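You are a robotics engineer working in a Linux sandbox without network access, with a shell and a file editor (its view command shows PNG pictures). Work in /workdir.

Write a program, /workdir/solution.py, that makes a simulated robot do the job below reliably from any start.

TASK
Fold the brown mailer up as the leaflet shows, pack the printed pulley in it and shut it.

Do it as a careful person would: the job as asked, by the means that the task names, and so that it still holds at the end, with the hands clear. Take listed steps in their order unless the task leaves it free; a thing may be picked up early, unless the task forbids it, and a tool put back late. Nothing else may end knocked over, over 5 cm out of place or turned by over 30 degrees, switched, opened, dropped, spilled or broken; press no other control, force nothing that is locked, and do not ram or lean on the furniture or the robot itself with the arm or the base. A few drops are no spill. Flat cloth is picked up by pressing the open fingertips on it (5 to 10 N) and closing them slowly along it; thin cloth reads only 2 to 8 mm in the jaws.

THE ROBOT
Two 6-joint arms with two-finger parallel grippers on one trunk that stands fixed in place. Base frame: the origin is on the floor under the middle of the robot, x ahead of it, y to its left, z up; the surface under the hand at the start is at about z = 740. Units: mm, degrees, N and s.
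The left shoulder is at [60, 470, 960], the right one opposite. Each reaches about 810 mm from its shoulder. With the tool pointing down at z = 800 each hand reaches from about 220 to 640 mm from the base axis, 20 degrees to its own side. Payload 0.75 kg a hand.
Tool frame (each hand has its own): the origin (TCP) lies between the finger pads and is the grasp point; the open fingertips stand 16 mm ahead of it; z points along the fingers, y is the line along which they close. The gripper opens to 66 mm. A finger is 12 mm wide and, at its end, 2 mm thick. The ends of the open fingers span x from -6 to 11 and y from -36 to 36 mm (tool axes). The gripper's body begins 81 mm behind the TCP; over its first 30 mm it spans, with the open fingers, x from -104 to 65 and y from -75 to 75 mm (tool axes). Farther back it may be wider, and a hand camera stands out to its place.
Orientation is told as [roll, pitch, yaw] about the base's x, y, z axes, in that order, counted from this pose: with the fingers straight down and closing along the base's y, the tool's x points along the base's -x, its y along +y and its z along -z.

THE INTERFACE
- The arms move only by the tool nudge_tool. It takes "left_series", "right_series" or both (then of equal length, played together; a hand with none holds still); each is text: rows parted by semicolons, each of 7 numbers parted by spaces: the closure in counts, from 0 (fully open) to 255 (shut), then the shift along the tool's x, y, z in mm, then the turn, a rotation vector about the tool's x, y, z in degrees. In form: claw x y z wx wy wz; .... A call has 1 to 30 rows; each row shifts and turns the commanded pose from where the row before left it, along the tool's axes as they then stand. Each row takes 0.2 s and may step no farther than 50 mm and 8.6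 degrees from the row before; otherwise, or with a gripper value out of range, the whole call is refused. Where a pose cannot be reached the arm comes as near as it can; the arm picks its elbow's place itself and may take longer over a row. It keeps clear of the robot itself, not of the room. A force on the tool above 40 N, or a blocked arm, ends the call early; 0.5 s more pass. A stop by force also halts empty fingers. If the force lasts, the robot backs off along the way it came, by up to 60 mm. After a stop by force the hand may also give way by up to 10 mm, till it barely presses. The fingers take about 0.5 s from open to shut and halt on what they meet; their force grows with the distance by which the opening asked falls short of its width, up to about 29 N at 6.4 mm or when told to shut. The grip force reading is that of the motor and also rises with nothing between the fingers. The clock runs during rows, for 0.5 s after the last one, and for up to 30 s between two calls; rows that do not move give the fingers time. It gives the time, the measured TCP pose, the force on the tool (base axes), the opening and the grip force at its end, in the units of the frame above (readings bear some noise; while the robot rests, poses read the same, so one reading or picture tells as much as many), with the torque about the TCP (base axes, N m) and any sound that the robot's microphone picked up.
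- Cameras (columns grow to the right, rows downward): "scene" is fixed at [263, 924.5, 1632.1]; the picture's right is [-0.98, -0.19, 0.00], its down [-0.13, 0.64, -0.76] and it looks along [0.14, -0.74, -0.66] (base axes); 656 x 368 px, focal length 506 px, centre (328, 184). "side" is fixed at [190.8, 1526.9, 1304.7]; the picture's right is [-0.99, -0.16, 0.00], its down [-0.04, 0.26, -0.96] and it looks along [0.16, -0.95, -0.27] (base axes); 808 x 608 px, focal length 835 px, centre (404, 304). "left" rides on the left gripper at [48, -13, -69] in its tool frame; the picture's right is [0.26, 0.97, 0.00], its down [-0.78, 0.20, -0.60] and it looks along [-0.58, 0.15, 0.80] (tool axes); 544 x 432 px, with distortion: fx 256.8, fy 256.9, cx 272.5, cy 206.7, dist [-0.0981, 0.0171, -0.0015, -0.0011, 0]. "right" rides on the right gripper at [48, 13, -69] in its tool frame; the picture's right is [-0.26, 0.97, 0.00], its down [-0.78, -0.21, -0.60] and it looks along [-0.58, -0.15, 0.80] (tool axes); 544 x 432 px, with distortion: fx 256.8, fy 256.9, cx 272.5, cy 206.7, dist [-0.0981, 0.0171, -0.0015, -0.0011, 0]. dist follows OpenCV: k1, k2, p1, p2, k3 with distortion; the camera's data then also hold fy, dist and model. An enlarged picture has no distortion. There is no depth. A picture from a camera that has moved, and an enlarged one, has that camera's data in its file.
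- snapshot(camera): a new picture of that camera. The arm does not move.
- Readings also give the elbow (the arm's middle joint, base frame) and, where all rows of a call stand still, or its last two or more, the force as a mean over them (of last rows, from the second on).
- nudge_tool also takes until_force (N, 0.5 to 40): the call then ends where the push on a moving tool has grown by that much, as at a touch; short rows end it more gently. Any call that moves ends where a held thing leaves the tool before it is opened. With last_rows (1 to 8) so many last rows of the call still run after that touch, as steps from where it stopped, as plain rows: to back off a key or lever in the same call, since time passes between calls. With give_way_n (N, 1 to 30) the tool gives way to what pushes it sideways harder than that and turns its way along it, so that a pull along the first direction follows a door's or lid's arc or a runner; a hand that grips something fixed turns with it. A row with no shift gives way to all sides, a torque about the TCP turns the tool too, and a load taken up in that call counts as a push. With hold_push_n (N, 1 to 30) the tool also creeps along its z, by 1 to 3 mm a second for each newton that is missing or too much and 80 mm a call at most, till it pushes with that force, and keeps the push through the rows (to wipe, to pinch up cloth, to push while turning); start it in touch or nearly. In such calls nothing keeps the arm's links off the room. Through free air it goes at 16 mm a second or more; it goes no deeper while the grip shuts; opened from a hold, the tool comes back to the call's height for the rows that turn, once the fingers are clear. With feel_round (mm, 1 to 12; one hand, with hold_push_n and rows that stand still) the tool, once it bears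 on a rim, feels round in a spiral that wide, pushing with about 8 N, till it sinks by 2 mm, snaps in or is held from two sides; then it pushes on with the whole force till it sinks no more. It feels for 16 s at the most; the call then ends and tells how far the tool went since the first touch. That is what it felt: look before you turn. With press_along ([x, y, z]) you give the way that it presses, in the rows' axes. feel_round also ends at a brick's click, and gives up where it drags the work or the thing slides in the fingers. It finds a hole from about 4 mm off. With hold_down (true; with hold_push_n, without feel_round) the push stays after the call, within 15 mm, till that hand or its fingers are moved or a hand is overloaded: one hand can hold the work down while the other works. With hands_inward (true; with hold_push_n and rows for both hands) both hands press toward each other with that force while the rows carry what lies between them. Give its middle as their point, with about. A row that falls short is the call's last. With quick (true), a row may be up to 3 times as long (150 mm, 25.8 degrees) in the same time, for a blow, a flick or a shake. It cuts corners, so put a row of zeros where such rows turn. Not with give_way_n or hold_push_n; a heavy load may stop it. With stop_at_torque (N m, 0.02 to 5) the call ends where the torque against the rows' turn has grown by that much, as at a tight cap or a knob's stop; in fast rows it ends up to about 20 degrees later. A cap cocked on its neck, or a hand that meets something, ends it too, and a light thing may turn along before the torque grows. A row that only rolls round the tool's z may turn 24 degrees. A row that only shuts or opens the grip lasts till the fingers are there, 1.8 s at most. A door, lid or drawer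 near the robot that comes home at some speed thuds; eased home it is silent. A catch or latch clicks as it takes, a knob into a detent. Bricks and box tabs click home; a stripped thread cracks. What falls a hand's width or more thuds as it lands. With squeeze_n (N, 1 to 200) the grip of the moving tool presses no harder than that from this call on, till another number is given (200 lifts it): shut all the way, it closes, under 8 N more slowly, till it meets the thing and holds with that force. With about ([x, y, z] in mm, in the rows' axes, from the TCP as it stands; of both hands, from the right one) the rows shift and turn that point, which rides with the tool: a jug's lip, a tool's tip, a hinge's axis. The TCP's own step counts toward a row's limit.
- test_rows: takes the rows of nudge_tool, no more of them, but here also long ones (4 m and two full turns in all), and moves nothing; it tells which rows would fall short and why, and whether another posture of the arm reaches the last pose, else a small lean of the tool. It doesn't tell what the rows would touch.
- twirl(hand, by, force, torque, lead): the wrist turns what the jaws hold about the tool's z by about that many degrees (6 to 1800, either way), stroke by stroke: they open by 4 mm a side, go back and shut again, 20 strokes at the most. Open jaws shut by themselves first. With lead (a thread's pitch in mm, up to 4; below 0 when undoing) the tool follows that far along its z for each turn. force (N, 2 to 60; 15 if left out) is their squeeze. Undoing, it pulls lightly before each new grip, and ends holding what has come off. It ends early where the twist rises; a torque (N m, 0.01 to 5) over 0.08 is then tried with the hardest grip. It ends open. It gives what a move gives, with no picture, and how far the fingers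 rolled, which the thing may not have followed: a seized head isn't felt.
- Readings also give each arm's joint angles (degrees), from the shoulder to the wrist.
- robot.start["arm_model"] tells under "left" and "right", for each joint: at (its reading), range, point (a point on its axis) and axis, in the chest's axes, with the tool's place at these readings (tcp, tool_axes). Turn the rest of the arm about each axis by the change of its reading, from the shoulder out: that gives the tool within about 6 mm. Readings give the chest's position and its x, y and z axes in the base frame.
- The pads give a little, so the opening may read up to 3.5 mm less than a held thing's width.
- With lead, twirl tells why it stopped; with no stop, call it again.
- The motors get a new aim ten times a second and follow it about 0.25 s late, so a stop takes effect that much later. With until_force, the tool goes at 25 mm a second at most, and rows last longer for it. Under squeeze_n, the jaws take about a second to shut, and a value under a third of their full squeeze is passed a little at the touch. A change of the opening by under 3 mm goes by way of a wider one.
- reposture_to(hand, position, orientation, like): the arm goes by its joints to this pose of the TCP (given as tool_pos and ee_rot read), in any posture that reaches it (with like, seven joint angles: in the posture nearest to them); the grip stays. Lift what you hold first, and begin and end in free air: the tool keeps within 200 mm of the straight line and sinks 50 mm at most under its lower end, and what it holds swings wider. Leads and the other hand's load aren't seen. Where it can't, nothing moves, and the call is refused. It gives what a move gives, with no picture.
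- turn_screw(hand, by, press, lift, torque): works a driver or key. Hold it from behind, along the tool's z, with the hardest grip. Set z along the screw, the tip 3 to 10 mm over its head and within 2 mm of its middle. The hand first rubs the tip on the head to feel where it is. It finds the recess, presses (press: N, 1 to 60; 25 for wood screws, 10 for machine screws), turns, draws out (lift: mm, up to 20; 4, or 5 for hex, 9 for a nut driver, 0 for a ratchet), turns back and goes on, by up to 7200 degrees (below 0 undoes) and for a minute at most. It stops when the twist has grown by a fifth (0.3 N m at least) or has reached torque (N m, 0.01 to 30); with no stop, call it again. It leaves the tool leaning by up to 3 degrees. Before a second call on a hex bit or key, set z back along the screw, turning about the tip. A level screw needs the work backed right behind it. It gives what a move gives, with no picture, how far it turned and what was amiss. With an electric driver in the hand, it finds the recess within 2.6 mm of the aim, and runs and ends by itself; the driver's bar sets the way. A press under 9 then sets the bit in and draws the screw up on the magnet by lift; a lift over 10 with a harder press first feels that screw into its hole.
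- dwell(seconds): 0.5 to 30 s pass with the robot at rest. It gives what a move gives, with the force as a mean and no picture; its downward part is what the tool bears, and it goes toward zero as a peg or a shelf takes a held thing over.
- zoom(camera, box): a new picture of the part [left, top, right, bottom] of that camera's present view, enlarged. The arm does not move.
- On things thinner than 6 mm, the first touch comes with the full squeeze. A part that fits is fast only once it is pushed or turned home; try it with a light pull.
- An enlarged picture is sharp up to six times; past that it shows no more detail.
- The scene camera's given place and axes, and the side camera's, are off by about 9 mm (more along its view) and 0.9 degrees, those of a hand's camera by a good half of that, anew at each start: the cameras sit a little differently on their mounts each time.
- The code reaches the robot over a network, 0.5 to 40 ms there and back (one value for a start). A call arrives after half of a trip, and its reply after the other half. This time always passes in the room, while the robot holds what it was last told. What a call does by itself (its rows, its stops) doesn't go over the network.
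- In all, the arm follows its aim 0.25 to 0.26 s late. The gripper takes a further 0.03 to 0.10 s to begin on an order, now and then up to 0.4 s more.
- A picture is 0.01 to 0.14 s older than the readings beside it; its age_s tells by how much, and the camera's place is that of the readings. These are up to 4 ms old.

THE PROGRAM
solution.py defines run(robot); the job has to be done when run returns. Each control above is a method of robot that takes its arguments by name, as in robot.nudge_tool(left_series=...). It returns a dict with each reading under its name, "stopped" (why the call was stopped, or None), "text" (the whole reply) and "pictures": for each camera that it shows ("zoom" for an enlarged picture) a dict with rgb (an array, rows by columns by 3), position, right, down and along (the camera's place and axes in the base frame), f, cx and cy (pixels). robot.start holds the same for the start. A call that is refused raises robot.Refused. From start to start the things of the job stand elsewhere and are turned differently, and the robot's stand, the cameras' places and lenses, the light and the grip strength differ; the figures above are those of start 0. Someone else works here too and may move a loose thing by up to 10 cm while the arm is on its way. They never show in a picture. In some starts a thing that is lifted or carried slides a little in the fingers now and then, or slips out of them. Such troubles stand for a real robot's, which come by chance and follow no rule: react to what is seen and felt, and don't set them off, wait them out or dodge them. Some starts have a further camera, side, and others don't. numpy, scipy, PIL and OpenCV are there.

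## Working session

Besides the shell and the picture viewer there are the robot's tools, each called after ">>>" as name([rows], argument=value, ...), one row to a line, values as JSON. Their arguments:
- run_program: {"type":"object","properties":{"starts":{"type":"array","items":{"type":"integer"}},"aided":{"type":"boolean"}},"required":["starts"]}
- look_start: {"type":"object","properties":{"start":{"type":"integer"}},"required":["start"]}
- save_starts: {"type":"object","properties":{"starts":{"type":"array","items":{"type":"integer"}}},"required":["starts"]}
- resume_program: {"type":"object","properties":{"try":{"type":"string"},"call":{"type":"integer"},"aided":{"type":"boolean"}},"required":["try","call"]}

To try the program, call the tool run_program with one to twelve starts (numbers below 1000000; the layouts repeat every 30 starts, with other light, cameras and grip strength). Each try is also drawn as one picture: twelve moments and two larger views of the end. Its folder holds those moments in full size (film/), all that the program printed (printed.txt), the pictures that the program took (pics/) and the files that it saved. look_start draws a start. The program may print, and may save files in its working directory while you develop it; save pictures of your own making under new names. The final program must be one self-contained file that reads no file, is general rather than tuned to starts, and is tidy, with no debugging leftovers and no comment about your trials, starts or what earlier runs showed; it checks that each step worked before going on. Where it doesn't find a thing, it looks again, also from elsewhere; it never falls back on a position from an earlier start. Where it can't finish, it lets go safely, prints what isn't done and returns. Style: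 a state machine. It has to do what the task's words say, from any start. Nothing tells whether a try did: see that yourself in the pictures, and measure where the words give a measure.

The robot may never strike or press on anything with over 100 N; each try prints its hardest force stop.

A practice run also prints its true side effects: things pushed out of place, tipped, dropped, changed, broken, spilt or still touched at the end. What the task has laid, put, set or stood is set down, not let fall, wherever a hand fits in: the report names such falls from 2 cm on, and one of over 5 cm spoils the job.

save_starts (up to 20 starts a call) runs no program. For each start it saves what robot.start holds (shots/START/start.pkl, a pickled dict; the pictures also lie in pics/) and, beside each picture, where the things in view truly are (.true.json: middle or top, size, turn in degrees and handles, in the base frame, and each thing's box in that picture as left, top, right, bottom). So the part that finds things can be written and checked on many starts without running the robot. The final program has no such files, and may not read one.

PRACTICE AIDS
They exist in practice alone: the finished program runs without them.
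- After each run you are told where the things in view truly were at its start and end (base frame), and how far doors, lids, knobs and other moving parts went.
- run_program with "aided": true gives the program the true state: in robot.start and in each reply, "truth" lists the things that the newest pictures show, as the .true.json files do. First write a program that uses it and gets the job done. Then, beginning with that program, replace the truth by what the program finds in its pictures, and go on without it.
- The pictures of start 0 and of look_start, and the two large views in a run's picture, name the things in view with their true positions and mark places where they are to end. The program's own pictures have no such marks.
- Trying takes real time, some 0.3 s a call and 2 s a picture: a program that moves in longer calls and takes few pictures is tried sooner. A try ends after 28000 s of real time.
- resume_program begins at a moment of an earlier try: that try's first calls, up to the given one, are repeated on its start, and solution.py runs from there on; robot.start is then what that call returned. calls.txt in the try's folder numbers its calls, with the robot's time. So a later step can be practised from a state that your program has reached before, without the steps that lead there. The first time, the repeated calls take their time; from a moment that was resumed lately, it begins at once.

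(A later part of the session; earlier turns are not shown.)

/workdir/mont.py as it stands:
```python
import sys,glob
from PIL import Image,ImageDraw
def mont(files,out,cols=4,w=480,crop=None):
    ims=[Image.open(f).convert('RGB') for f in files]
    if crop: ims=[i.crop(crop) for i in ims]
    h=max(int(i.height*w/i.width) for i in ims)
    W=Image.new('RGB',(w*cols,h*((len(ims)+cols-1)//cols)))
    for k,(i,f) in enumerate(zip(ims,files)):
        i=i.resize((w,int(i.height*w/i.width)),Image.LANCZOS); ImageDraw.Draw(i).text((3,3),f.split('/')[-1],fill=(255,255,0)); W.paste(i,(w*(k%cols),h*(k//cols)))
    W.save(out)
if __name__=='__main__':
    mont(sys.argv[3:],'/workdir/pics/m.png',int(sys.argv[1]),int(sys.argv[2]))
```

```bash
cd /workdir/dev; ls -la; cat x.sh; cat ../last.sh; wc -l *.py; cat p1_arm.py
```

```text
total 19852
drwxr-xr-x 2 agent agent     4096 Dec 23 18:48 .
drwxr-xr-x 7 agent agent     4096 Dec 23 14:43 ..
-rw-r--r-- 1 agent agent 20130964 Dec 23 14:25 D.pkl
-rw-r--r-- 1 agent agent      824 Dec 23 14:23 a1.py
-rw-r--r-- 1 agent agent     1082 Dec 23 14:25 a2.py
-rw-r--r-- 1 agent agent     2416 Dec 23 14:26 a3.py
-rw-r--r-- 1 agent agent     1937 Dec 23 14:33 a4.py
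-rw-r--r-- 1 agent agent     3330 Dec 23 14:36 a5.py
-rw-r--r-- 1 agent agent     2673 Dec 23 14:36 a6.py
-rw-r--r-- 1 agent agent      600 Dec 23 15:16 an.py
-rw-r--r-- 1 agent agent     5420 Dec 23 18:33 dbg.py
-rw-r--r-- 1 agent agent     4937 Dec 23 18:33 dry.py
-rw-r--r-- 1 agent agent      530 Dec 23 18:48 e.py
-rw-r--r-- 1 agent agent     1264 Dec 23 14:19 e1.py
-rw-r--r-- 1 agent agent      821 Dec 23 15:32 e10.py
-rw-r--r-- 1 agent agent     1356 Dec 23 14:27 e2.py
-rw-r--r-- 1 agent agent      772 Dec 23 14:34 e3.py
-rw-r--r-- 1 agent agent     1233 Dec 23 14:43 e4.py
-rw-r--r-- 1 agent agent     1264 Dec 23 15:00 e5.py
-rw-r--r-- 1 agent agent      953 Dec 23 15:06 e6.py
-rw-r--r-- 1 agent agent      909 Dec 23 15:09 e7.py
-rw-r--r-- 1 agent agent     1082 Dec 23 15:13 e8.py
-rw-r--r-- 1 agent agent     1388 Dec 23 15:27 e9.py
-rw-r--r-- 1 agent agent      533 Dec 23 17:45 e_full.py
-rw-r--r-- 1 agent agent      518 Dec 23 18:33 e_rest.py
-rw-r--r-- 1 agent agent     4172 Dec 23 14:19 lib0.py
-rw-r--r-- 1 agent agent      304 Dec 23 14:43 mk.py
-rw-r--r-- 1 agent agent       43 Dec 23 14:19 mk.sh
-rw-r--r-- 1 agent agent    13462 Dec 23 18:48 p1_arm.py
-rw-r--r-- 1 agent agent     4568 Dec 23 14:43 p2_cal.py
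-rw-r--r-- 1 agent agent     4095 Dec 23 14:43 p3_flat.py
-rw-r--r-- 1 agent agent     3258 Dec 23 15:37 p4_box.py
-rw-r--r-- 1 agent agent    19263 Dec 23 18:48 p5_job.py
-rw-r--r-- 1 agent agent      644 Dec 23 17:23 t.py
-rw-r--r-- 1 agent agent      798 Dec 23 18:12 t2.py
-rw-r--r-- 1 agent agent      284 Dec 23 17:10 t3.py
-rw-r--r-- 1 agent agent     3292 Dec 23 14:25 vis0.py
-rw-r--r-- 1 agent agent       94 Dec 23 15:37 x.sh
cd /workdir/dev; python3 mk.py p1_arm.py p2_cal.py p3_flat.py p4_box.py p5_job.py dbg.py "$@"
cd /workdir; d=$(ls -d runs/* | tail -1); echo $d $(date +%H:%M); cat $d/out.txt | tail -${1:-200}
z=$(ls $d/pics/*zoom*.png 2>/dev/null | tail -${2:-2}); [ -n "$z" ] && python3 mont.py ${3:-2} ${4:-600} $z
   13 a1.py
   18 a2.py
   35 a3.py
   29 a4.py
   50 a5.py
   39 a6.py
   11 an.py
   89 dbg.py
   75 dry.py
    8 e.py
   24 e1.py
   15 e10.py
   25 e2.py
   12 e3.py
   18 e4.py
   21 e5.py
   15 e6.py
   14 e7.py
   17 e8.py
   18 e9.py
    9 e_full.py
    8 e_rest.py
   80 lib0.py
    7 mk.py
  305 p1_arm.py
   99 p2_cal.py
   65 p3_flat.py
   66 p4_box.py
  366 p5_job.py
   13 t.py
   14 t2.py
    6 t3.py
   49 vis0.py
 1633 total
import re

import cv2
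import numpy as np
from scipy.ndimage import map_coordinates
from scipy.optimize import least_squares
from scipy.spatial.transform import Rotation

# ---------------------------------------------------------------- geometry helpers

HANDS = ("left", "right")
SIDE = {"left": 1, "right": -1}
OTHER = {"left": "right", "right": "left"}
TABLE_Z = 740.0
UP = np.array([0.0, 0.0, 1.0])
TOOL_DOWN = np.diag([-1.0, 1.0, -1.0])


def vec(*values):
    return np.array(values, float)


def unit(v):
    return np.asarray(v, float) / np.linalg.norm(v)


def cosd(a):
    return np.cos(np.radians(a))


def sind(a):
    return np.sin(np.radians(a))


def cross(a, b):
    return a[..., [1, 2, 0]] * b[..., [2, 0, 1]] - a[..., [2, 0, 1]] * b[..., [1, 2, 0]]


def turn(rotvec):
    """Rotation matrix of a rotation vector in degrees."""
    w = np.radians(np.asarray(rotvec, float))
    angle = np.sqrt(w @ w)
    if angle < 1e-12:
        return np.eye(3)
    x, y, z = w / angle
    k = np.array([[0, -z, y], [z, 0, -x], [-y, x, 0]])
    return np.eye(3) + np.sin(angle) * k + (1 - np.cos(angle)) * k @ k


def turn_of(matrix):
    return np.degrees(Rotation.from_matrix(matrix).as_rotvec())


def nearest_rotation(matrix):
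    return Rotation.from_matrix(matrix).as_matrix()


def tool_axes(z, x=None, y=None):
    """Tool orientation with the fingers along z and its x (or y) as near as can be to the given one."""
    z = unit(z)
    if x is None:
        x = cross(np.asarray(y, float), z)
    x = np.asarray(x, float)
    x = unit(x - z * (x @ z))
    return np.column_stack([x, cross(z, x), z])


# ---------------------------------------------------------------- arms

TIP = vec(4.0, 0.0, 15.5)                       # middle of the fingertips, tool frame
WRIST_TO_TIP = vec(4.0, 0.0, 215.5)
REACH = 585.0                                   # from the shoulder to the wrist, with a margin
JOINTS = [0, 1, 3, 4, 5, 6]                     # the third reading is no real joint
STIFFNESS = vec(43, 265, 227, 78, 37, 10.4)     # N m per radian
FRICTION_LAG = vec(0.30, 0.60, 0.50, 0.15, 0.17, 0.35)   # degrees
SAG = vec(0, 0.125, 0.125, 0.6, 0.8, 0)         # degrees per N m of the arm's own weight
LINK_MASS = vec(0.8, 0.8, 0.3, 0.4, 0.7)
# Spread of the unknowns: joint zeros, shift and tilt of the arm's foot, flex under its weight.
ERROR_SPREAD = vec(1, 1, 1, 3, 3, 4, 4, 4, 2, 0.4, 0.4, 0.1, 0.001, 0.08, 0.15, 0.4, 0.4, 0.001)


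def claw_for(opening):
    return int(round(np.clip(255 * (1 - opening / 66), 0, 255)))


class Arm:
    """One arm: kinematics, the errors of its readings, and what it was last told."""

    def __init__(self, name, start):
        model = start["arm_model"][name]
        chest = vec(0, 0, round(start["chest position"][2]))
        self.name = name
        self.zero = np.array(model["at"])[JOINTS]
        self.limits = np.array(model["range"])[JOINTS]
        self.points = np.array(model["point"])[JOINTS] + chest
        self.axes = np.array([unit(a) for a in np.array(model["axis"])[JOINTS]])
        self.tool = nearest_rotation(np.array(model["tool_axes"]).T)
        self.tip = np.array(model["tcp"]) + chest + self.tool @ TIP
        self.shoulder = self.points[1]
        self.errors = np.zeros(len(ERROR_SPREAD))
        self.mount = None
        self.q = self.zero.copy()
        self.read(start)
        self.claw = claw_for(self.opening)
        self.adopt_reading()
        self.trim = np.zeros(6)

    def chain(self, q):
        """Fingertip, tool axes, joint places and joint axes at these joint angles."""
        rot, shift, points, axes = np.eye(3), np.zeros(3), [], []
        for point, axis, angle in zip(self.points, self.axes, q - self.zero):
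            points.append(rot @ point + shift)
            axes.append(rot @ axis)
            rot = rot @ turn(axis * angle)
            shift = points[-1] - rot @ point
        return rot @ self.tip + shift, rot @ self.tool, np.array(points), np.array(axes)

    @staticmethod
    def weight_torque(tip, rot, points, axes):
        centres = np.vstack([(points[1:5] + points[2:6]) / 2, tip - rot @ vec(14, 0, 115)])
        carried = np.triu(np.ones((6, 5)), -1) * LINK_MASS
        lever = carried @ centres - carried.sum(1)[:, None] * points
        return 9.81e-3 * (cross(lever, -UP) * axes).sum(1)

    def true_pose(self, q, errors=None):
        """Where fingertip and tool really are when the joints read q."""
        e = self.errors if errors is None else errors
        tip, rot = self.chain(q + e[:6] + e[12:] * self.weight_torque(*self.chain(q)))[:2]
        tilt = turn(e[9:12])
        return self.shoulder + tilt @ (tip - self.shoulder) + e[6:9], tilt @ rot

    def solve(self, tip, rot, q, pose_of=None):
        """Joint readings near q that give this pose, and how far short they fall (mm)."""
        pose_of = pose_of or self.true_pose
        for _ in range(40):
            at, axes_at = pose_of(q)[:2]
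            miss = np.r_[tip - at, 200 * np.radians(turn_of(rot @ axes_at.T))]
            if np.linalg.norm(miss) < 0.03:
                break
            at, _, points, axes = self.chain(q)
            jac = np.r_[cross(axes, at - points).T, 200 * axes.T]
            step = np.degrees(np.linalg.solve(jac.T @ jac + 20 * np.eye(6), jac.T @ miss))
            q = np.clip(q + step * min(1, 15 / np.abs(step).max()), *self.limits.T)
        return q, np.linalg.norm(miss)

    def within_reach(self, tip, rot):
        """These tool axes, leaned toward the shoulder as far as the arm needs to reach tip."""
        for _ in range(80):
            if np.linalg.norm(tip - rot @ WRIST_TO_TIP - self.shoulder) < REACH:
                break
            rot = turn(unit(cross(rot[:, 2], tip - self.shoulder))) @ rot
        return rot

    def way_round(self, start, goal):
        """Poses on the straight line between two poses, the wrist turning within its limits."""
        q0 = self.solve(start.tip, self.within_reach(start.tip, start.rot), self.aim_q)[0]
        rot = self.within_reach(goal.tip, goal.rot)
        found = [self.solve(goal.tip, rot, np.r_[q0[:3], 0, 60, roll]) for roll in (-110, 0, 110)]
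        q1 = min(found, key=lambda f: f[1] + (f[0][4] < 0))[0]
        count = int(np.abs(q1 - q0)[3:].max() // 30) + 1
        return [Pose(start.tip + (goal.tip - start.tip) * f, self.true_pose(q0 + (q1 - q0) * f)[1], goal.opening)
                for f in np.arange(1, count) / count] + [goal]

    def read(self, reply):
        n = self.name
        self.read_rot = Rotation.from_euler("xyz", reply[n + "_ee_rot"], degrees=True).as_matrix() @ TOOL_DOWN
        self.read_tcp = np.array(reply[n + "_tool_pos"], float)
        self.q = np.array(reply[n + "_joint angles"], float)[JOINTS]
        self.opening = reply[n + "_opening"]
        self.force = np.array(reply.get(n + "_mean force", reply[n + "_wrist_force"]), float)

    def adopt_reading(self):
        """After a stop the robot takes the measured pose as its command."""
        at, axes_at = self.chain(self.q - SAG * self.weight_torque(*self.chain(self.q)))[:2]
        self.command = (at - axes_at @ TIP, axes_at)
        self.aim_q = self.q.copy()
        self.aim = self.true_pose(self.q)
        self.slack = np.zeros(6)
        self.push = np.zeros(3)

    @property
    def pose(self):
        return self.true_pose(self.q)

    @property
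    def felt(self):
        """The force that the fingertip exerts, from how far the soft joints lag behind their aim."""
        at, _, points, axes = self.chain(self.q)
        levers = cross(axes, at - points) / 1000
        torque = STIFFNESS * np.radians(self.aim_q + self.trim - self.q) + levers @ self.push
        doubt = STIFFNESS * np.radians(FRICTION_LAG)
        levers, torque = levers / doubt[:, None], torque / doubt
        return np.linalg.solve(levers.T @ levers + np.eye(3) / 60, levers.T @ torque)

    def row_to(self, tip, rot, claw, push):
        """The row that brings the fingertip to this pose, pushing with this force (N)."""
        q, _ = self.solve(tip, rot, self.aim_q)
        self.slack = np.clip(self.slack + (q - self.aim_q) / 0.08, -1, 1)
        at, axes_at, points, axes = self.chain(q)
        torque = cross(axes, at - points) @ push / 1000
        lead = (FRICTION_LAG * self.slack - SAG * self.weight_torque(at, axes_at, points, axes)
                + np.degrees(torque / STIFFNESS) + self.trim)
        at, axes_at = self.chain(q + lead)[:2]
        tcp = at - axes_at @ TIP
        last_tcp, last_rot = self.command
        step = np.round(np.r_[last_rot.T @ (tcp - last_tcp), turn_of(last_rot.T @ axes_at)], 3)
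        step[3:] *= min(1, 8.55 / (np.linalg.norm(step[3:]) + 1e-9))
        self.command = (tcp, last_rot @ turn(step[3:]))
        self.aim, self.aim_q, self.claw, self.push = (tip, rot), q, claw, push
        return "%d " % claw + " ".join("%.3f" % s for s in step)


class Trouble(Exception):
    """A step did not go as planned."""


class Pose:
    """Aim for a hand: fingertip, tool axes, opening (mm) and push (N); None keeps what it was."""

    def __init__(self, tip=None, rot=None, opening=None, push=None):
        self.tip, self.rot, self.opening, self.push = tip, rot, opening, push


class Body:
    """Moves both hands through fingertip poses in the room's true coordinates."""

    clicks = 0

    def __init__(self, robot):
        self.robot = robot
        self.arms = {h: Arm(h, robot.start) for h in HANDS}
        self.reply = robot.start

    def take(self, reply):
        self.reply = reply
        self.clicks += str(reply.get("heard")).count("click")
        for arm in self.arms.values():
            arm.read(reply)

    def reposture(self, hand, tcp):
        self.take(self.robot.reposture_to(hand=hand, position=list(map(float, tcp)), orientation=[0, 0, 0]))
        arm = self.arms[hand]
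        arm.adopt_reading()
        if not self.reply["stopped"]:
            arm.command = (np.array(tcp, float), TOOL_DOWN)

    def move(self, ways, step=25.0, rest=0, **options):
        """Plays each hand's poses, leg by leg together."""
        ways = {h: w if isinstance(w, list) else [w] for h, w in ways.items()}
        rows = {h: [] for h in ways}
        last = {h: (*self.arms[h].aim, self.arms[h].claw, self.arms[h].push) for h in ways}
        for leg in range(max(map(len, ways.values()))):
            goal, count = {}, 1
            for h, way in ways.items():
                p = way[leg] if leg < len(way) else Pose()
                wanted = (p.tip, p.rot, None if p.opening is None else claw_for(p.opening), p.push)
                tip, rot, claw, push = (old if new is None else new for old, new in zip(last[h], wanted))
                goal[h] = (tip, self.arms[h].within_reach(tip, rot), claw, push)
                count = max(count, np.linalg.norm(goal[h][0] - last[h][0]) / step,
                            np.linalg.norm(turn_of(last[h][1].T @ goal[h][1])) / 7.5,
                            np.linalg.norm(goal[h][3] - last[h][3]) / 6)
            count = int(np.ceil(count))
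            for h in ways:
                (tip0, rot0, _, push0), (tip1, rot1, claw, push1) = last[h], goal[h]
                swing = turn_of(rot0.T @ rot1)
                rows[h] += [(tip0 + (tip1 - tip0) * f, rot0 @ turn(swing * f), claw, push0 + (push1 - push0) * f)
                            for f in np.arange(1, count + 1) / count]
            last = goal
        self.play({h: r + r[-1:] * rest for h, r in rows.items()}, options)

    def play(self, rows, options):
        """Sends the rows. A jolt on a hand that only bears down is no reason to give up."""
        count = max(map(len, rows.values()))
        bearing = {h: rows.get(h, [(*arm.aim, arm.claw, arm.push)] * count)
                   for h, arm in self.arms.items() if arm.push[2] < -10}
        first = jolts = 0
        while first < count:
            series = {h + "_series": "; ".join(self.arms[h].row_to(*row) for row in r[first:first + 30])
                      for h, r in rows.items()}
            self.take(self.robot.nudge_tool(**series, **options))
            stop = self.reply["stopped"] or next((key for key in self.reply if "out of reach" in key), None)
            if not stop:
                first += 30
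                continue
            for arm in self.arms.values():
                arm.adopt_reading()
            where, jolts = re.search(r"row (\d+) \((\w+) hand", stop), jolts + 1
            print('STOP', stop[:60])
            if not where or jolts > 2 or not (self.arms[where[2]].opening > 1 if "left the tool" in stop else where[2] in bearing):
                raise Trouble(stop)
            first, rows = min(first + int(where[1]), count) - 1, {**rows, **bearing}
            if any(np.linalg.norm(r[first][0] - self.arms[h].pose[0]) > 30 for h, r in rows.items()):
                raise Trouble(stop)

    def settle(self, hand, tolerance=0.7):
        """In free air, trims the command till the fingertip rests on its aim."""
        arm = self.arms[hand]
        for attempt in range(4):
            if np.linalg.norm(arm.aim[0] - arm.pose[0]) < tolerance:
                break
            miss = arm.aim_q - arm.q
            turned = miss * arm.slack < 0
            arm.trim = np.clip(arm.trim + np.clip(miss, -0.3, 0.3) * np.where(turned, 0.3, 0.8), -0.6, 0.6)
            arm.slack = np.where(np.abs(miss) > 0.07, np.sign(miss), arm.slack)
            self.move({hand: Pose()})
```

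```bash
cd /workdir/dev; cat p4_box.py p5_job.py
```

```text
# ---------------------------------------------------------------- the mailer

# The blank's own frame: origin under the middle of its floor, u toward the lid, v to the left.
MID = 1.5                                       # half the card's thickness; the creases lie there


def mirrored(half):
    return half + [(u, -v) for u, v in half[::-1] if v]


def blank_panels():
    """For each panel: its parent, a point of its crease, the way it runs from there, its outline."""
    panels = {
        "floor": (None, None, None, mirrored([(-54, 88.4), (54.2, 88.4)])),
        "front": ("floor", (-54, 0), (-1, 0),
                  mirrored([(-97, 0), (-98, 4.5), (-101, 8.3), (-107, 10.3), (-107, 85), (-54, 85)])),
        "back": ("floor", (54.2, 0), (1, 0), mirrored([(54.2, 85), (107.1, 85)])),
        "lid": ("back", (107.1, 0), (1, 0), mirrored([(107.1, 77.3), (211.6, 77.3)])),
        "flap": ("lid", (211.6, 0), (1, 0),
                 mirrored([(211.6, 72.5), (238, 72.3), (247, 70), (254, 64.5), (258, 58), (259, 50)]))}
    ear = [(105, 85), (103.5, 112), (90.5, 136), (62, 136), (58.3, 132), (56.5, 85)]
    for hand, s in SIDE.items():
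        for name, parent, crease, outline in (
                ("front ear", "front", 85, [(-u, v) for u, v in ear]),
                ("back ear", "back", 85, ear[::-1]),
                ("outer", "floor", 88.4, [(-55.5, 88.4), (-55.5, 141.3), (55.5, 141.3), (55.5, 88.4)]),
                ("top", hand + " outer", 141.3, [(-51, 141.3), (-50.5, 148), (50.5, 148), (51, 141.3)]),
                ("inner", hand + " top", 148, [(-50.5, 148), (-48.5, 200), (48.5, 200), (50.5, 148)]),
                ("wing", "lid", 77.3,
                 [(110, 77.3), (114.8, 91), (123, 101), (134, 110), (155, 121.5), (191, 121.5), (205, 77.3)])):
            panels[hand + " " + name] = (parent, (0, s * crease), (0, s), [(u, s * v) for u, v in outline][::s])
    return panels


PANELS = blank_panels()


class Mailer:
    """Where the mailer lies (x, y, yaw) and how far each crease is folded."""

    def __init__(self, place, angles=None):
        self.place = np.array(place, float)
        self.angles = dict(angles or {name: 0.0 for name in PANELS})
        self.frames = {"floor": (turn([0, 0, place[2]]), vec(place[0], place[1], TABLE_Z))}
        self.axes = self.frames["floor"][0]

    def folded(self, angles):
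        return Mailer(self.place, {**self.angles, **angles})

    def frame(self, name):
        if name not in self.frames:
            parent, crease, way, _ = PANELS[name]
            rot, shift = self.frame(parent)
            fold, pivot = turn(self.angles[name] * vec(way[1], -way[0], 0)), vec(*crease, MID)
            self.frames[name] = rot @ fold, shift + rot @ (pivot - fold @ pivot)
        return self.frames[name]

    def at(self, u, v, z, panel="floor"):
        """Where the point is now that lies at u, v, z while the blank is flat and rides on this panel."""
        rot, shift = self.frame(panel)
        return rot @ vec(u, v, z) + shift

    def tool(self, lean_u, lean_v, x):
        """Tool axes with the wrist leaning toward u and v by these degrees and x near that way."""
        return self.axes @ tool_axes(-vec(*np.tan(np.radians([lean_u, lean_v])), 1), x=[*x, 0])

# ---------------------------------------------------------------- the job

NO_PUSH = np.zeros(3)


def finger_at(point, rot, toward, opening, push=NO_PUSH):
    """Pose that puts on point the tip of the finger which lies toward that direction."""
    y = rot[:, 1] * np.sign(rot[:, 1] @ toward)
    return Pose(point - y * opening / 2, rot, opening, push)


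class Job:
    def __init__(self, body, box):
        self.body, self.arms, self.box = body, body.arms, box

    def go(self, hand, way, step=25.0, rest=0, **options):
        self.body.move({hand: way}, step, rest, **options)

    def travel(self, goals, height):
        """Brings hands to their poses by way of this height over the table."""
        ways = {}
        for hand, goal in goals.items():
            tip, rot = self.arms[hand].aim
            start = Pose(vec(*tip[:2], max(tip[2], TABLE_Z + height)), rot)
            above = Pose(vec(*goal.tip[:2], max(goal.tip[2], TABLE_Z + height)), goal.rot, goal.opening)
            ways[hand] = [Pose(push=NO_PUSH), start] + self.arms[hand].way_round(start, above) + [goal]
        self.body.move(ways, 30)

    def press(self, hand, way, step=8.0):
        """Moves one hand against the card while the other, if it holds the card down, pushes back."""
        way = way if isinstance(way, list) else [way]
        ways, down = {hand: way}, self.arms[OTHER[hand]].push[2]
        if down < -5:
            ways[OTHER[hand]] = [Pose(push=None if p.push is None else vec(*-0.7 * p.push[:2], down)) for p in way]
        self.body.move(ways, step)

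    def park(self, facing):
        """Draws hands back beside the mailer and turns their cameras toward the lid (1) or from it (-1)."""
        box = self.box
        spot = {h: box.at(-10, SIDE[h] * 210, 85) for h in facing}
        self.travel({h: Pose(spot[h], self.arms[h].aim[1]) for h in facing}, 85)
        self.travel({h: Pose(spot[h], box.tool(0, SIDE[h] * 15, (x, 0))) for h, x in facing.items()}, 85)

    def follow(self, hand, poses, limit=10):
        """Goes from pose to pose against the card, making up for how far the soft arm gives."""
        arm = self.arms[hand]
        for pose in poses:
            felt = arm.felt
            pose.push = felt * min(1, limit / (np.linalg.norm(felt) + 1e-9))
            self.press(hand, pose)
            rep('f%s' % (self.box.axes.T @ arm.felt), hand)

    def hold(self, hand, u, v, lean, x, opening=0, height=75):
        """Presses the card to the table."""
        box, s = self.box, SIDE[hand]
        self.travel({hand: Pose(box.at(u, s * v, 16), box.tool(0, s * lean, (x[0], s * x[1])), opening)}, height)
        self.go(hand, [Pose(box.at(u, s * v, 5)), Pose(push=-15 * UP)], 4)

    def drag(self, place):
        box = self.box
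        u = np.clip(350 - box.place[0], 0, 150)

        def on(box, s, z, force=0):
            return Pose(box.at(u, s * 68, z), box.tool(0, s * 25, (0, s)), 0, -force * UP)

        self.travel({h: on(box, s, 14) for h, s in SIDE.items()}, 40)
        self.body.move({h: [on(box, s, 5), on(box, s, 5, 5)] for h, s in SIDE.items()}, 4)
        between = [Mailer(box.place + (place - box.place) * f, box.angles) for f in np.linspace(0.2, 1, 5)]
        self.body.move({h: [on(b, s, 5, 5) for b in between] for h, s in SIDE.items()}, 8)
        rep('dragged')
        self.box = between[-1]
        self.body.move({h: [on(self.box, s, 5), on(self.box, s, 20)] for h, s in SIDE.items()}, 3)

    def lift_edge(self, hand, panel, u, v, goal, force, height=75):
        """Presses a fingertip on the cut edge of a flat panel and lifts it by friction."""
        box, s, arm = self.box, SIDE[hand], self.arms[hand]
        rot, out = box.tool(0, s * 20, (-1, 0)), box.axes[:, 1] * s
        length = v - abs(PANELS[panel][1][1])

        def on_edge(angle, force, shift, lead=0):
            b = box.folded({panel: angle})
            return finger_at(b.at(u, s * v, MID + lead, panel) + shift, rot, out, 66, force * b.frame(panel)[0] @ vec(0, -s, 0.15))

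        for attempt in range(3):
            self.travel({hand: on_edge(0, 0, 12 * out + 10 * UP)}, height)
            self.go(hand, on_edge(0, 0, 5 * out + 4 * UP), 4)
            self.body.settle(hand, 1.0)
            self.go(hand, [on_edge(0, 0, 5 * out - UP), Pose(push=-4 * UP)], 3)
            low = (arm.pose[0] - on_edge(0, 0, 0).tip) * UP
            rep('table %s' % low[2], hand)
            way = [on_edge(0, 0, 5 * out + low), on_edge(0, 3, low), on_edge(0, force, low - out)]
            self.press(hand, [Pose(p.tip, push=p.push - 3 * UP) for p in way], 3)
            shift = arm.pose[0] - on_edge(0, 0, 0).tip
            rep('edge %s' % (box.axes.T @ shift), hand)
            angle, foot = 0, arm.pose[0][2]
            for _ in range(14):
                lag = box.folded({panel: angle}).frame(panel)[0].T @ (arm.aim[0] - arm.pose[0])
                if angle > goal or np.linalg.norm(lag[:2]) > 10:
                    break
                self.press(hand, on_edge(angle + 6, force, shift, np.clip(lag[2], 0, 12)), 2)
                angle = np.degrees(np.arcsin(np.clip((arm.pose[0][2] - foot) / length, 0, 1)))
            rep('%.0f' % angle, hand)
            self.press(hand, [Pose(push=NO_PUSH), on_edge(angle, 0, 14 * out + 8 * UP)], 8)
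            rep('released', hand)
            if angle > goal - 5:
                return
        raise Trouble("the %s did not come up" % panel)

    def grip(self, hand, what):
        self.go(hand, Pose(opening=0), rest=3)
        rep('grip %g' % self.arms[hand].opening, hand)
        if not 1 < self.arms[hand].opening < 6:
            raise Trouble("the %s is not in the grip" % what)

    def raise_by_ear(self, hand, wall, angle, skew, bend):
        box, s, e = self.box, SIDE[hand], PANELS[wall][2][0]
        ear = hand + " " + wall + " ear"

        def on_ear(angle, v, opening):
            b = box.folded({ear: bend, wall: angle})
            return Pose(b.at(e * 76, s * v, MID, ear), b.frame(ear)[0] @ tool_axes([-e * sind(skew), -s * cosd(skew), 0], x=[-1, 0, 0]), opening)

        self.hold(OTHER[hand], e * 30, 10, 40, (-1, 0))
        self.lift_edge(hand, ear, e * 76, 136, 40, 7)
        rot, out = on_ear(0, 110, 40).rot, box.axes[:, 1] * s
        self.go(hand, finger_at(box.at(e * 76, s * 146, 22), rot, out, 44))
        self.go(hand, [finger_at(box.at(e * 76, s * 146, 8), rot, out, 44), finger_at(box.at(e * 76, s * 130, 7), rot, out, 44), on_ear(0, 110, 44)], 8)
        self.grip(hand, ear)
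        self.go(hand, [on_ear(a, 110, 0) for a in np.linspace(0, angle, 12)[1:]])
        rep('raised', hand)
        self.go(hand, [on_ear(a, 110, 0) for a in np.linspace(angle, 18, 6)[1:]])
        self.go(hand, Pose(opening=40), rest=3)
        flat = box.folded({wall: 16})
        self.go(hand, [on_ear(18, 155, 40), Pose(flat.at(e * 72, s * 115, 60, ear), rot, 0)], rest=2)
        self.go(hand, [Pose(flat.at(e * 72, s * 122, z, ear)) for z in (25, 12, 0, 0, 12, 50)], 12)
        rep('flat', hand)

    def fold_front(self, hand):
        box, s = self.box, SIDE[hand]
        self.hold(OTHER[hand], 28, 20, 42, (-1, 0), height=16)

        def behind(angle, gap=0):
            b, steep = box.folded({"front": angle}), box.folded({"front": max(angle, 85)})
            overlap = np.interp(angle, [20, 60], [11, 15])
            point = b.at(-107, s * 45, -1, "front") + steep.frame("front")[0] @ vec(overlap, 0, -gap)
            return finger_at(point, box.tool(-3, s * 10, (0, -s)), -box.axes[:, 0], np.interp(angle, [60, 120], [66, 36]))

        self.travel({hand: behind(20, 7)}, 60)
        self.follow(hand, [behind(a) for a in (20, 35, 50, 65, 80, 100, 120, 135, 148, 151)])
        self.body.robot.dwell(seconds=30)
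        self.press(hand, [behind(a) for a in (140, 120, 100, 85)] + [Pose(behind(85).tip + 35 * UP)], 12)
        self.box = box.folded({"front": 85}); rep('front')

    def fold_back(self, hand):
        box, s, wing = self.box, SIDE[hand], hand + " wing"

        def on_wing(angle, v=95, opening=0):
            b = box.folded({wing: np.interp(angle, [12, 40, 105, 146], [32, 8, 5, -14]), "back": angle, "lid": np.interp(angle, [12, 35, 100, 160], [0, 6, 4, -9])})
            skew = np.interp(angle, [15, 38], [4, 22])
            return Pose(b.at(186, s * v, MID, wing), b.frame(wing)[0] @ tool_axes([-sind(skew), -s * cosd(skew), 0], x=[1, 0, 0]), opening)

        def under(angle, v, below, opening=40):
            b = box.folded({"back": angle, "lid": np.interp(angle, [12, 35], [0, 6])})
            return finger_at(b.at(186, s * v, -below, wing), on_wing(angle).rot, -UP, opening)

        self.park({hand: -1, OTHER[hand]: 1})
        self.travel({hand: under(12, 140, 18)}, 110)
        self.hold(OTHER[hand], -24, 50, 15, (1, 0))
        self.go(hand, [under(12, 103, 18), under(20, 100, 12), under(30, 97, 6), under(38, 95, 2)]
                + [under(38, 95, -2, opening) for opening in (30, 20, 10, 4)], 10)
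        self.grip(hand, wing)
        self.go(hand, [on_wing(a) for a in range(40, 86, 5)]); rep(85, hand)
        self.go(hand, [on_wing(a) for a in range(80, 39, -5)])
        self.hold(OTHER[hand], 0, 155, 45, (0, 1), 60); rep('held', hand); cp('wing2')
        self.go(hand, [on_wing(a) for a in range(45, 141, 5)]); rep(140, hand)
        self.follow(hand, [on_wing(a) for a in (150, 160, 160)], 8)
        self.body.robot.dwell(seconds=30)
        self.press(hand, [Pose(push=NO_PUSH)] + [on_wing(a) for a in range(155, 84, -5)], 25)
        self.go(hand, Pose(opening=60), rest=3)
        self.go(hand, on_wing(85, 150, 60))
        self.box = box.folded({"back": 82}); rep('back')

    def fold_ear(self, hand, wall):
        box, s, e = self.box, SIDE[hand], PANELS[wall][2][0]
        ear = hand + " " + wall + " ear"

        def behind(angle, gap=6):
            return Pose(box.folded({ear: angle}).at(e * 70, s * 124, -gap, ear), box.tool(0, s * 53, (-1, 0)), 0)

        self.travel({hand: Pose(box.at(e * 80, s * 150, 22), behind(0).rot, 0)}, 70)
        self.go(hand, behind(0, 25))
        self.follow(hand, [behind(a) for a in (15, 40, 65, 90, 110, 130, 145, 145)], 5)
        self.body.robot.dwell(seconds=3)
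        self.press(hand, [Pose(push=NO_PUSH)] + [behind(a, 10) for a in (125, 100, 75, 50)])
        self.box = box.folded({ear: 80}); rep(ear)

    def right_walls(self, hand):
        box, s = self.box, SIDE[hand]
        rot = box.tool(0, s * 53, (-1, 0))

        def front(angle, v=76):
            return Pose(box.folded({"front": angle}).at(-92, s * v, -8, "front"), rot, 0)

        def back(angle, v=104):
            return Pose(box.folded({"back": angle}).at(160, s * v, -8, "lid"), rot, 0)

        self.go(hand, [front(90, 125), front(62, 120), front(62)], 15)
        self.follow(hand, [front(a) for a in (82, 94, 95)], 3)
        self.press(hand, [Pose(push=NO_PUSH), front(70), front(70, 165)], 15)
        self.go(hand, [back(95, 165), back(62, 165), back(62)])
        self.go(hand, back(97), 8); rep('pushed', hand)
        self.go(hand, [back(72), back(72, 165)], 10); rep('righted', hand)

    def on_front(self, hand, z=32, tilt=0, opening=0, force=0):
        box, s = self.box, SIDE[hand]
        return Pose(box.at(-54, s * 47, z), box.tool(0, s * (23 + tilt), (0, -s)), opening, -force * UP)

    def take_front(self, hand):
        """Holds the mailer by its front wall."""
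        self.travel({hand: self.on_front(hand, 66, opening=34)}, 85)
        self.go(hand, self.on_front(hand, opening=34), 12)
        self.body.settle(hand, 1.0)
        self.grip(hand, "front wall")

    def leave_front(self, hand):
        self.go(hand, [self.on_front(hand), self.on_front(hand, opening=30)], rest=3)
        self.go(hand, [self.on_front(hand, 85, opening=30), Pose(self.box.at(-40, SIDE[hand] * 190, 85))])

    def fold_side(self, hand):
        box, s, other = self.box, SIDE[hand], OTHER[hand]
        outer, top, inner = (hand + " " + n for n in ("outer", "top", "inner"))
        out = box.axes[:, 1] * s

        def under(rise):
            twist, lean, slope, overlap, gap = (np.interp(rise, [20, 88], ends) for ends in ((90, 0), (45, 26), (56, 88), (20, 28), (5, 2)))
            edge = box.folded({outer: rise}).at(-12, s * 200, 0, inner)
            tip = edge + box.folded({outer: slope}).frame(outer)[0] @ vec(0, -s * overlap, -gap)
            return Pose(tip, box.tool(np.interp(lean, [26, 45], [0, 6]), s * lean, (cosd(twist), s * sind(twist))), 0)

        self.travel({hand: Pose(box.at(-12, s * 222, 10), under(0).rot, 0)}, 85)
        self.go(other, self.on_front(other, 48, 5), 8); rep('tilted'); pic(330)
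        self.go(hand, [Pose(box.at(-12, s * v, 8)) for v in (210, 190)], 10)
        self.go(other, [self.on_front(other), self.on_front(other, force=11)], 8); rep('down')
        self.follow(hand, [under(a) for a in (18, 30, 45, 60, 75, 90)], 6); cp(hand + 'up')
        self.roll_side(hand)

    def roll_side(self, hand):
        box, s, other = self.box, SIDE[hand], OTHER[hand]
        outer, top, inner = (hand + " " + n for n in ("outer", "top", "inner"))
        out = box.axes[:, 1] * s

        def pushing(over, bend, r, lean, backing):
            point = box.folded({outer: 90, top: over, inner: bend}).at(-15, s * (148 + r), -1, inner)
            rot = box.tool(np.interp(lean, [0, 25], [-3, 0]), s * lean, (1, 0))
            return finger_at(point, rot, -out, np.clip((box.at(0, s * backing, 0) - point) @ out / cosd(lean), 0, 66))

        self.follow(hand, [pushing(*p) for p in (
            (15, 10, 25, 26, 0), (35, 10, 26, 26, 120), (60, 10, 27, 26, 116), (88, 12, 29, 24, 106),
            (96, 28, 32, 14, 94), (96, 45, 42, 4, 93))], 8)
        upright = box.tool(-3, 0, (1, 0))
        self.press(hand, [Pose(box.at(-15, s * 73, 8), upright, 40, -4 * UP), Pose(box.at(-15, s * 73, 4), push=-4 * UP)]); rep('low', hand)
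        cp(hand + 'low')
        self.body.clicks = 0
        for attempt in range(3):
            self.go(hand, Pose(box.at(-15, s * 84, 6), upright, 14, NO_PUSH), 3, rest=2, squeeze_n=24); fine('half', hand)
            self.go(hand, Pose(box.at(-15, s * 85, 16)), 3)
            self.go(hand, Pose(opening=0), rest=4); fine('pinched', hand)
            self.go(hand, Pose(), rest=3, squeeze_n=8)
            self.go(hand, [Pose(box.at(-15, s * 85, 6), push=-14 * UP), Pose(), Pose(), Pose(push=NO_PUSH)], 1.5); fine('dragged', hand)
            if self.body.clicks >= 2:
                break
        self.go(hand, Pose(opening=36), rest=3, squeeze_n=200)
        self.go(hand, [Pose(box.at(-15, s * 85, 80)), Pose(), Pose(box.at(-20, s * 110, 85))], 15)
        self.box = box.folded({outer: 90, top: 90, inner: 90}); fine('side', hand)

    def fold_wing(self, hand):
        box, s, wing, other = self.box, SIDE[hand], hand + " wing", OTHER[hand]

        def on_side(z, opening, force=0):
            return Pose(box.at(-27, -s * 85, z), box.tool(-15, 0, (1, 0)), opening, -force * UP)

        def on_wing(angle, u=180, opening=0):
            b = box.folded({wing: angle, "lid": box.angles["lid"] + np.interp(angle, [100, 150], [0, 4])})
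            return Pose(b.at(u, s * 110, MID, wing), b.frame(wing)[0] @ tool_axes([-cosd(18), -s * sind(18), 0], x=[0, s, 0]), opening)

        self.park({hand: -1, other: 1})
        self.travel({other: on_side(70, 40)}, 85)
        self.go(other, on_side(36, 40), 12)
        self.body.settle(other, 1.0)
        self.go(other, [on_side(36, 0), on_side(36, 0, 11)], rest=2)
        self.travel({hand: on_wing(0, 212, 40)}, 165)
        self.go(hand, on_wing(0, opening=40), 12)
        self.body.settle(hand, 1.0)
        self.grip(hand, wing); cp(hand + 'winggrip')
        for a in (30, 60, 90, 120, 140, 155, 165):
            self.go(hand, [on_wing(a - 10), on_wing(a)]); rep(a, hand)
        pic(300, 110)
        self.body.robot.dwell(seconds=10)
        self.go(hand, [on_wing(a) for a in range(155, 94, -10)])
        self.go(hand, Pose(opening=24), rest=3)
        self.go(hand, [on_wing(95, 215, 24), Pose(box.at(-20, s * 150, 165))])
        self.go(other, [on_side(36, 0), on_side(36, 30), on_side(75, 30)], 15)
        self.box = box.folded({wing: 92}); rep(wing)

    def pack(self, hand, pulley):
        box, arm = self.box, self.arms[hand]
        laid = box.tool(-33, 0, (-1, 0))

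        def ease(rot):
            q, miss = arm.solve(pulley, rot, np.r_[arm.aim_q[:3], 0, 60, 0])
            return min(q[4], 35) - abs(q[3]) / 20 - miss - max(0, np.linalg.norm(pulley - rot @ WRIST_TO_TIP - arm.shoulder) - 560)

        rot = max((turn([0, 0, yaw]) @ laid for yaw in range(-90, 91, 15)), key=ease)
        grasp = laid @ vec(0, 0, 9) + 22 * UP
        offset = rot @ laid.T @ grasp
        aside = Pose(box.at(-20, SIDE[hand] * 210, 110), laid)
        self.park({hand: -1, OTHER[hand]: -1})
        self.travel({hand: Pose(pulley + offset + 30 * UP, rot, 66)}, 110)
        self.body.settle(hand)
        self.go(hand, Pose(pulley + offset), 8)
        self.body.settle(hand)
        self.go(hand, Pose(opening=0), rest=3); rep('pulley %g' % arm.opening, hand)
        self.travel({hand: aside}, 105)
        self.go(hand, [Pose(box.at(u, 0, z) + grasp) for u, z in ((-32, 75), (-8, 65), (5, 25))]); rep('over %g' % arm.opening, hand); pic()
        self.go(hand, [Pose(box.at(5, 0, 4) + grasp), Pose(push=-2 * UP)], 5)
        self.go(hand, Pose(opening=64, push=NO_PUSH), rest=3)
        self.go(hand, [Pose(box.at(-5, 0, 50)), Pose(box.at(-32, 0, 90))], 15); rep('packed', hand)

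    def tuck_in(self, hand):
        box, s = self.box, SIDE[hand]
        start = box.angles["lid"] + box.angles["back"]

        def on_flap(lid, flap, v=60, opening=0):
            b = box.folded({"lid": lid - box.angles["back"], "flap": flap})
            return Pose(b.at(238, s * v, MID, "flap"), b.frame("flap")[0] @ tool_axes([sind(14), -s * cosd(14), 0], x=[FLAP_X, 0, 0]), opening)

        self.park({hand: -1})
        self.travel({hand: on_flap(start, 0, 110, 40)}, 170)
        self.go(hand, on_flap(start, 0, opening=40), 12)
        self.body.settle(hand, 1.0)
        self.grip(hand, "flap"); cp('flapgrip')
        last = vec(start, 0)
        for goal in ((start + 4, 30), (start + 10, 60), (115, 85), (135, 100), (147, 108), (153, 108), (160, 104)):
            self.go(hand, [on_flap(*(last + (goal - last) * f)) for f in (1 / 3, 2 / 3, 1)], 8); rep(goal, hand)
            last = vec(*goal)
            if goal[0] in (147, 160): pic(250, 70)
        cp('tucked')
        self.go(hand, Pose(opening=9), rest=3); rep('let go', hand)
        self.go(hand, on_flap(160, 104, 125, 9), 10)
        self.box = box.folded({"lid": 160 - box.angles["back"], "flap": 100}); rep('out', hand)

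    def press_lid(self, hand):
        box, s = self.box, SIDE[hand]

        def on_lid(lid, gap=2):
            b = box.folded({"lid": lid - box.angles["back"]})
            return Pose(b.at(195, 0, -gap, "lid"), box.tool(0, s * 10, (-1, 0)), 0)

        self.travel({hand: on_lid(150, 8)}, 125)
        self.follow(hand, [on_lid(a) for a in (162, 170, 177, 181, 181)], 8)
        self.body.robot.dwell(seconds=10)
        self.go(hand, [Pose(push=NO_PUSH), on_lid(181, 70)], 8); rep('shut', hand)


FLAP_X = 1
```

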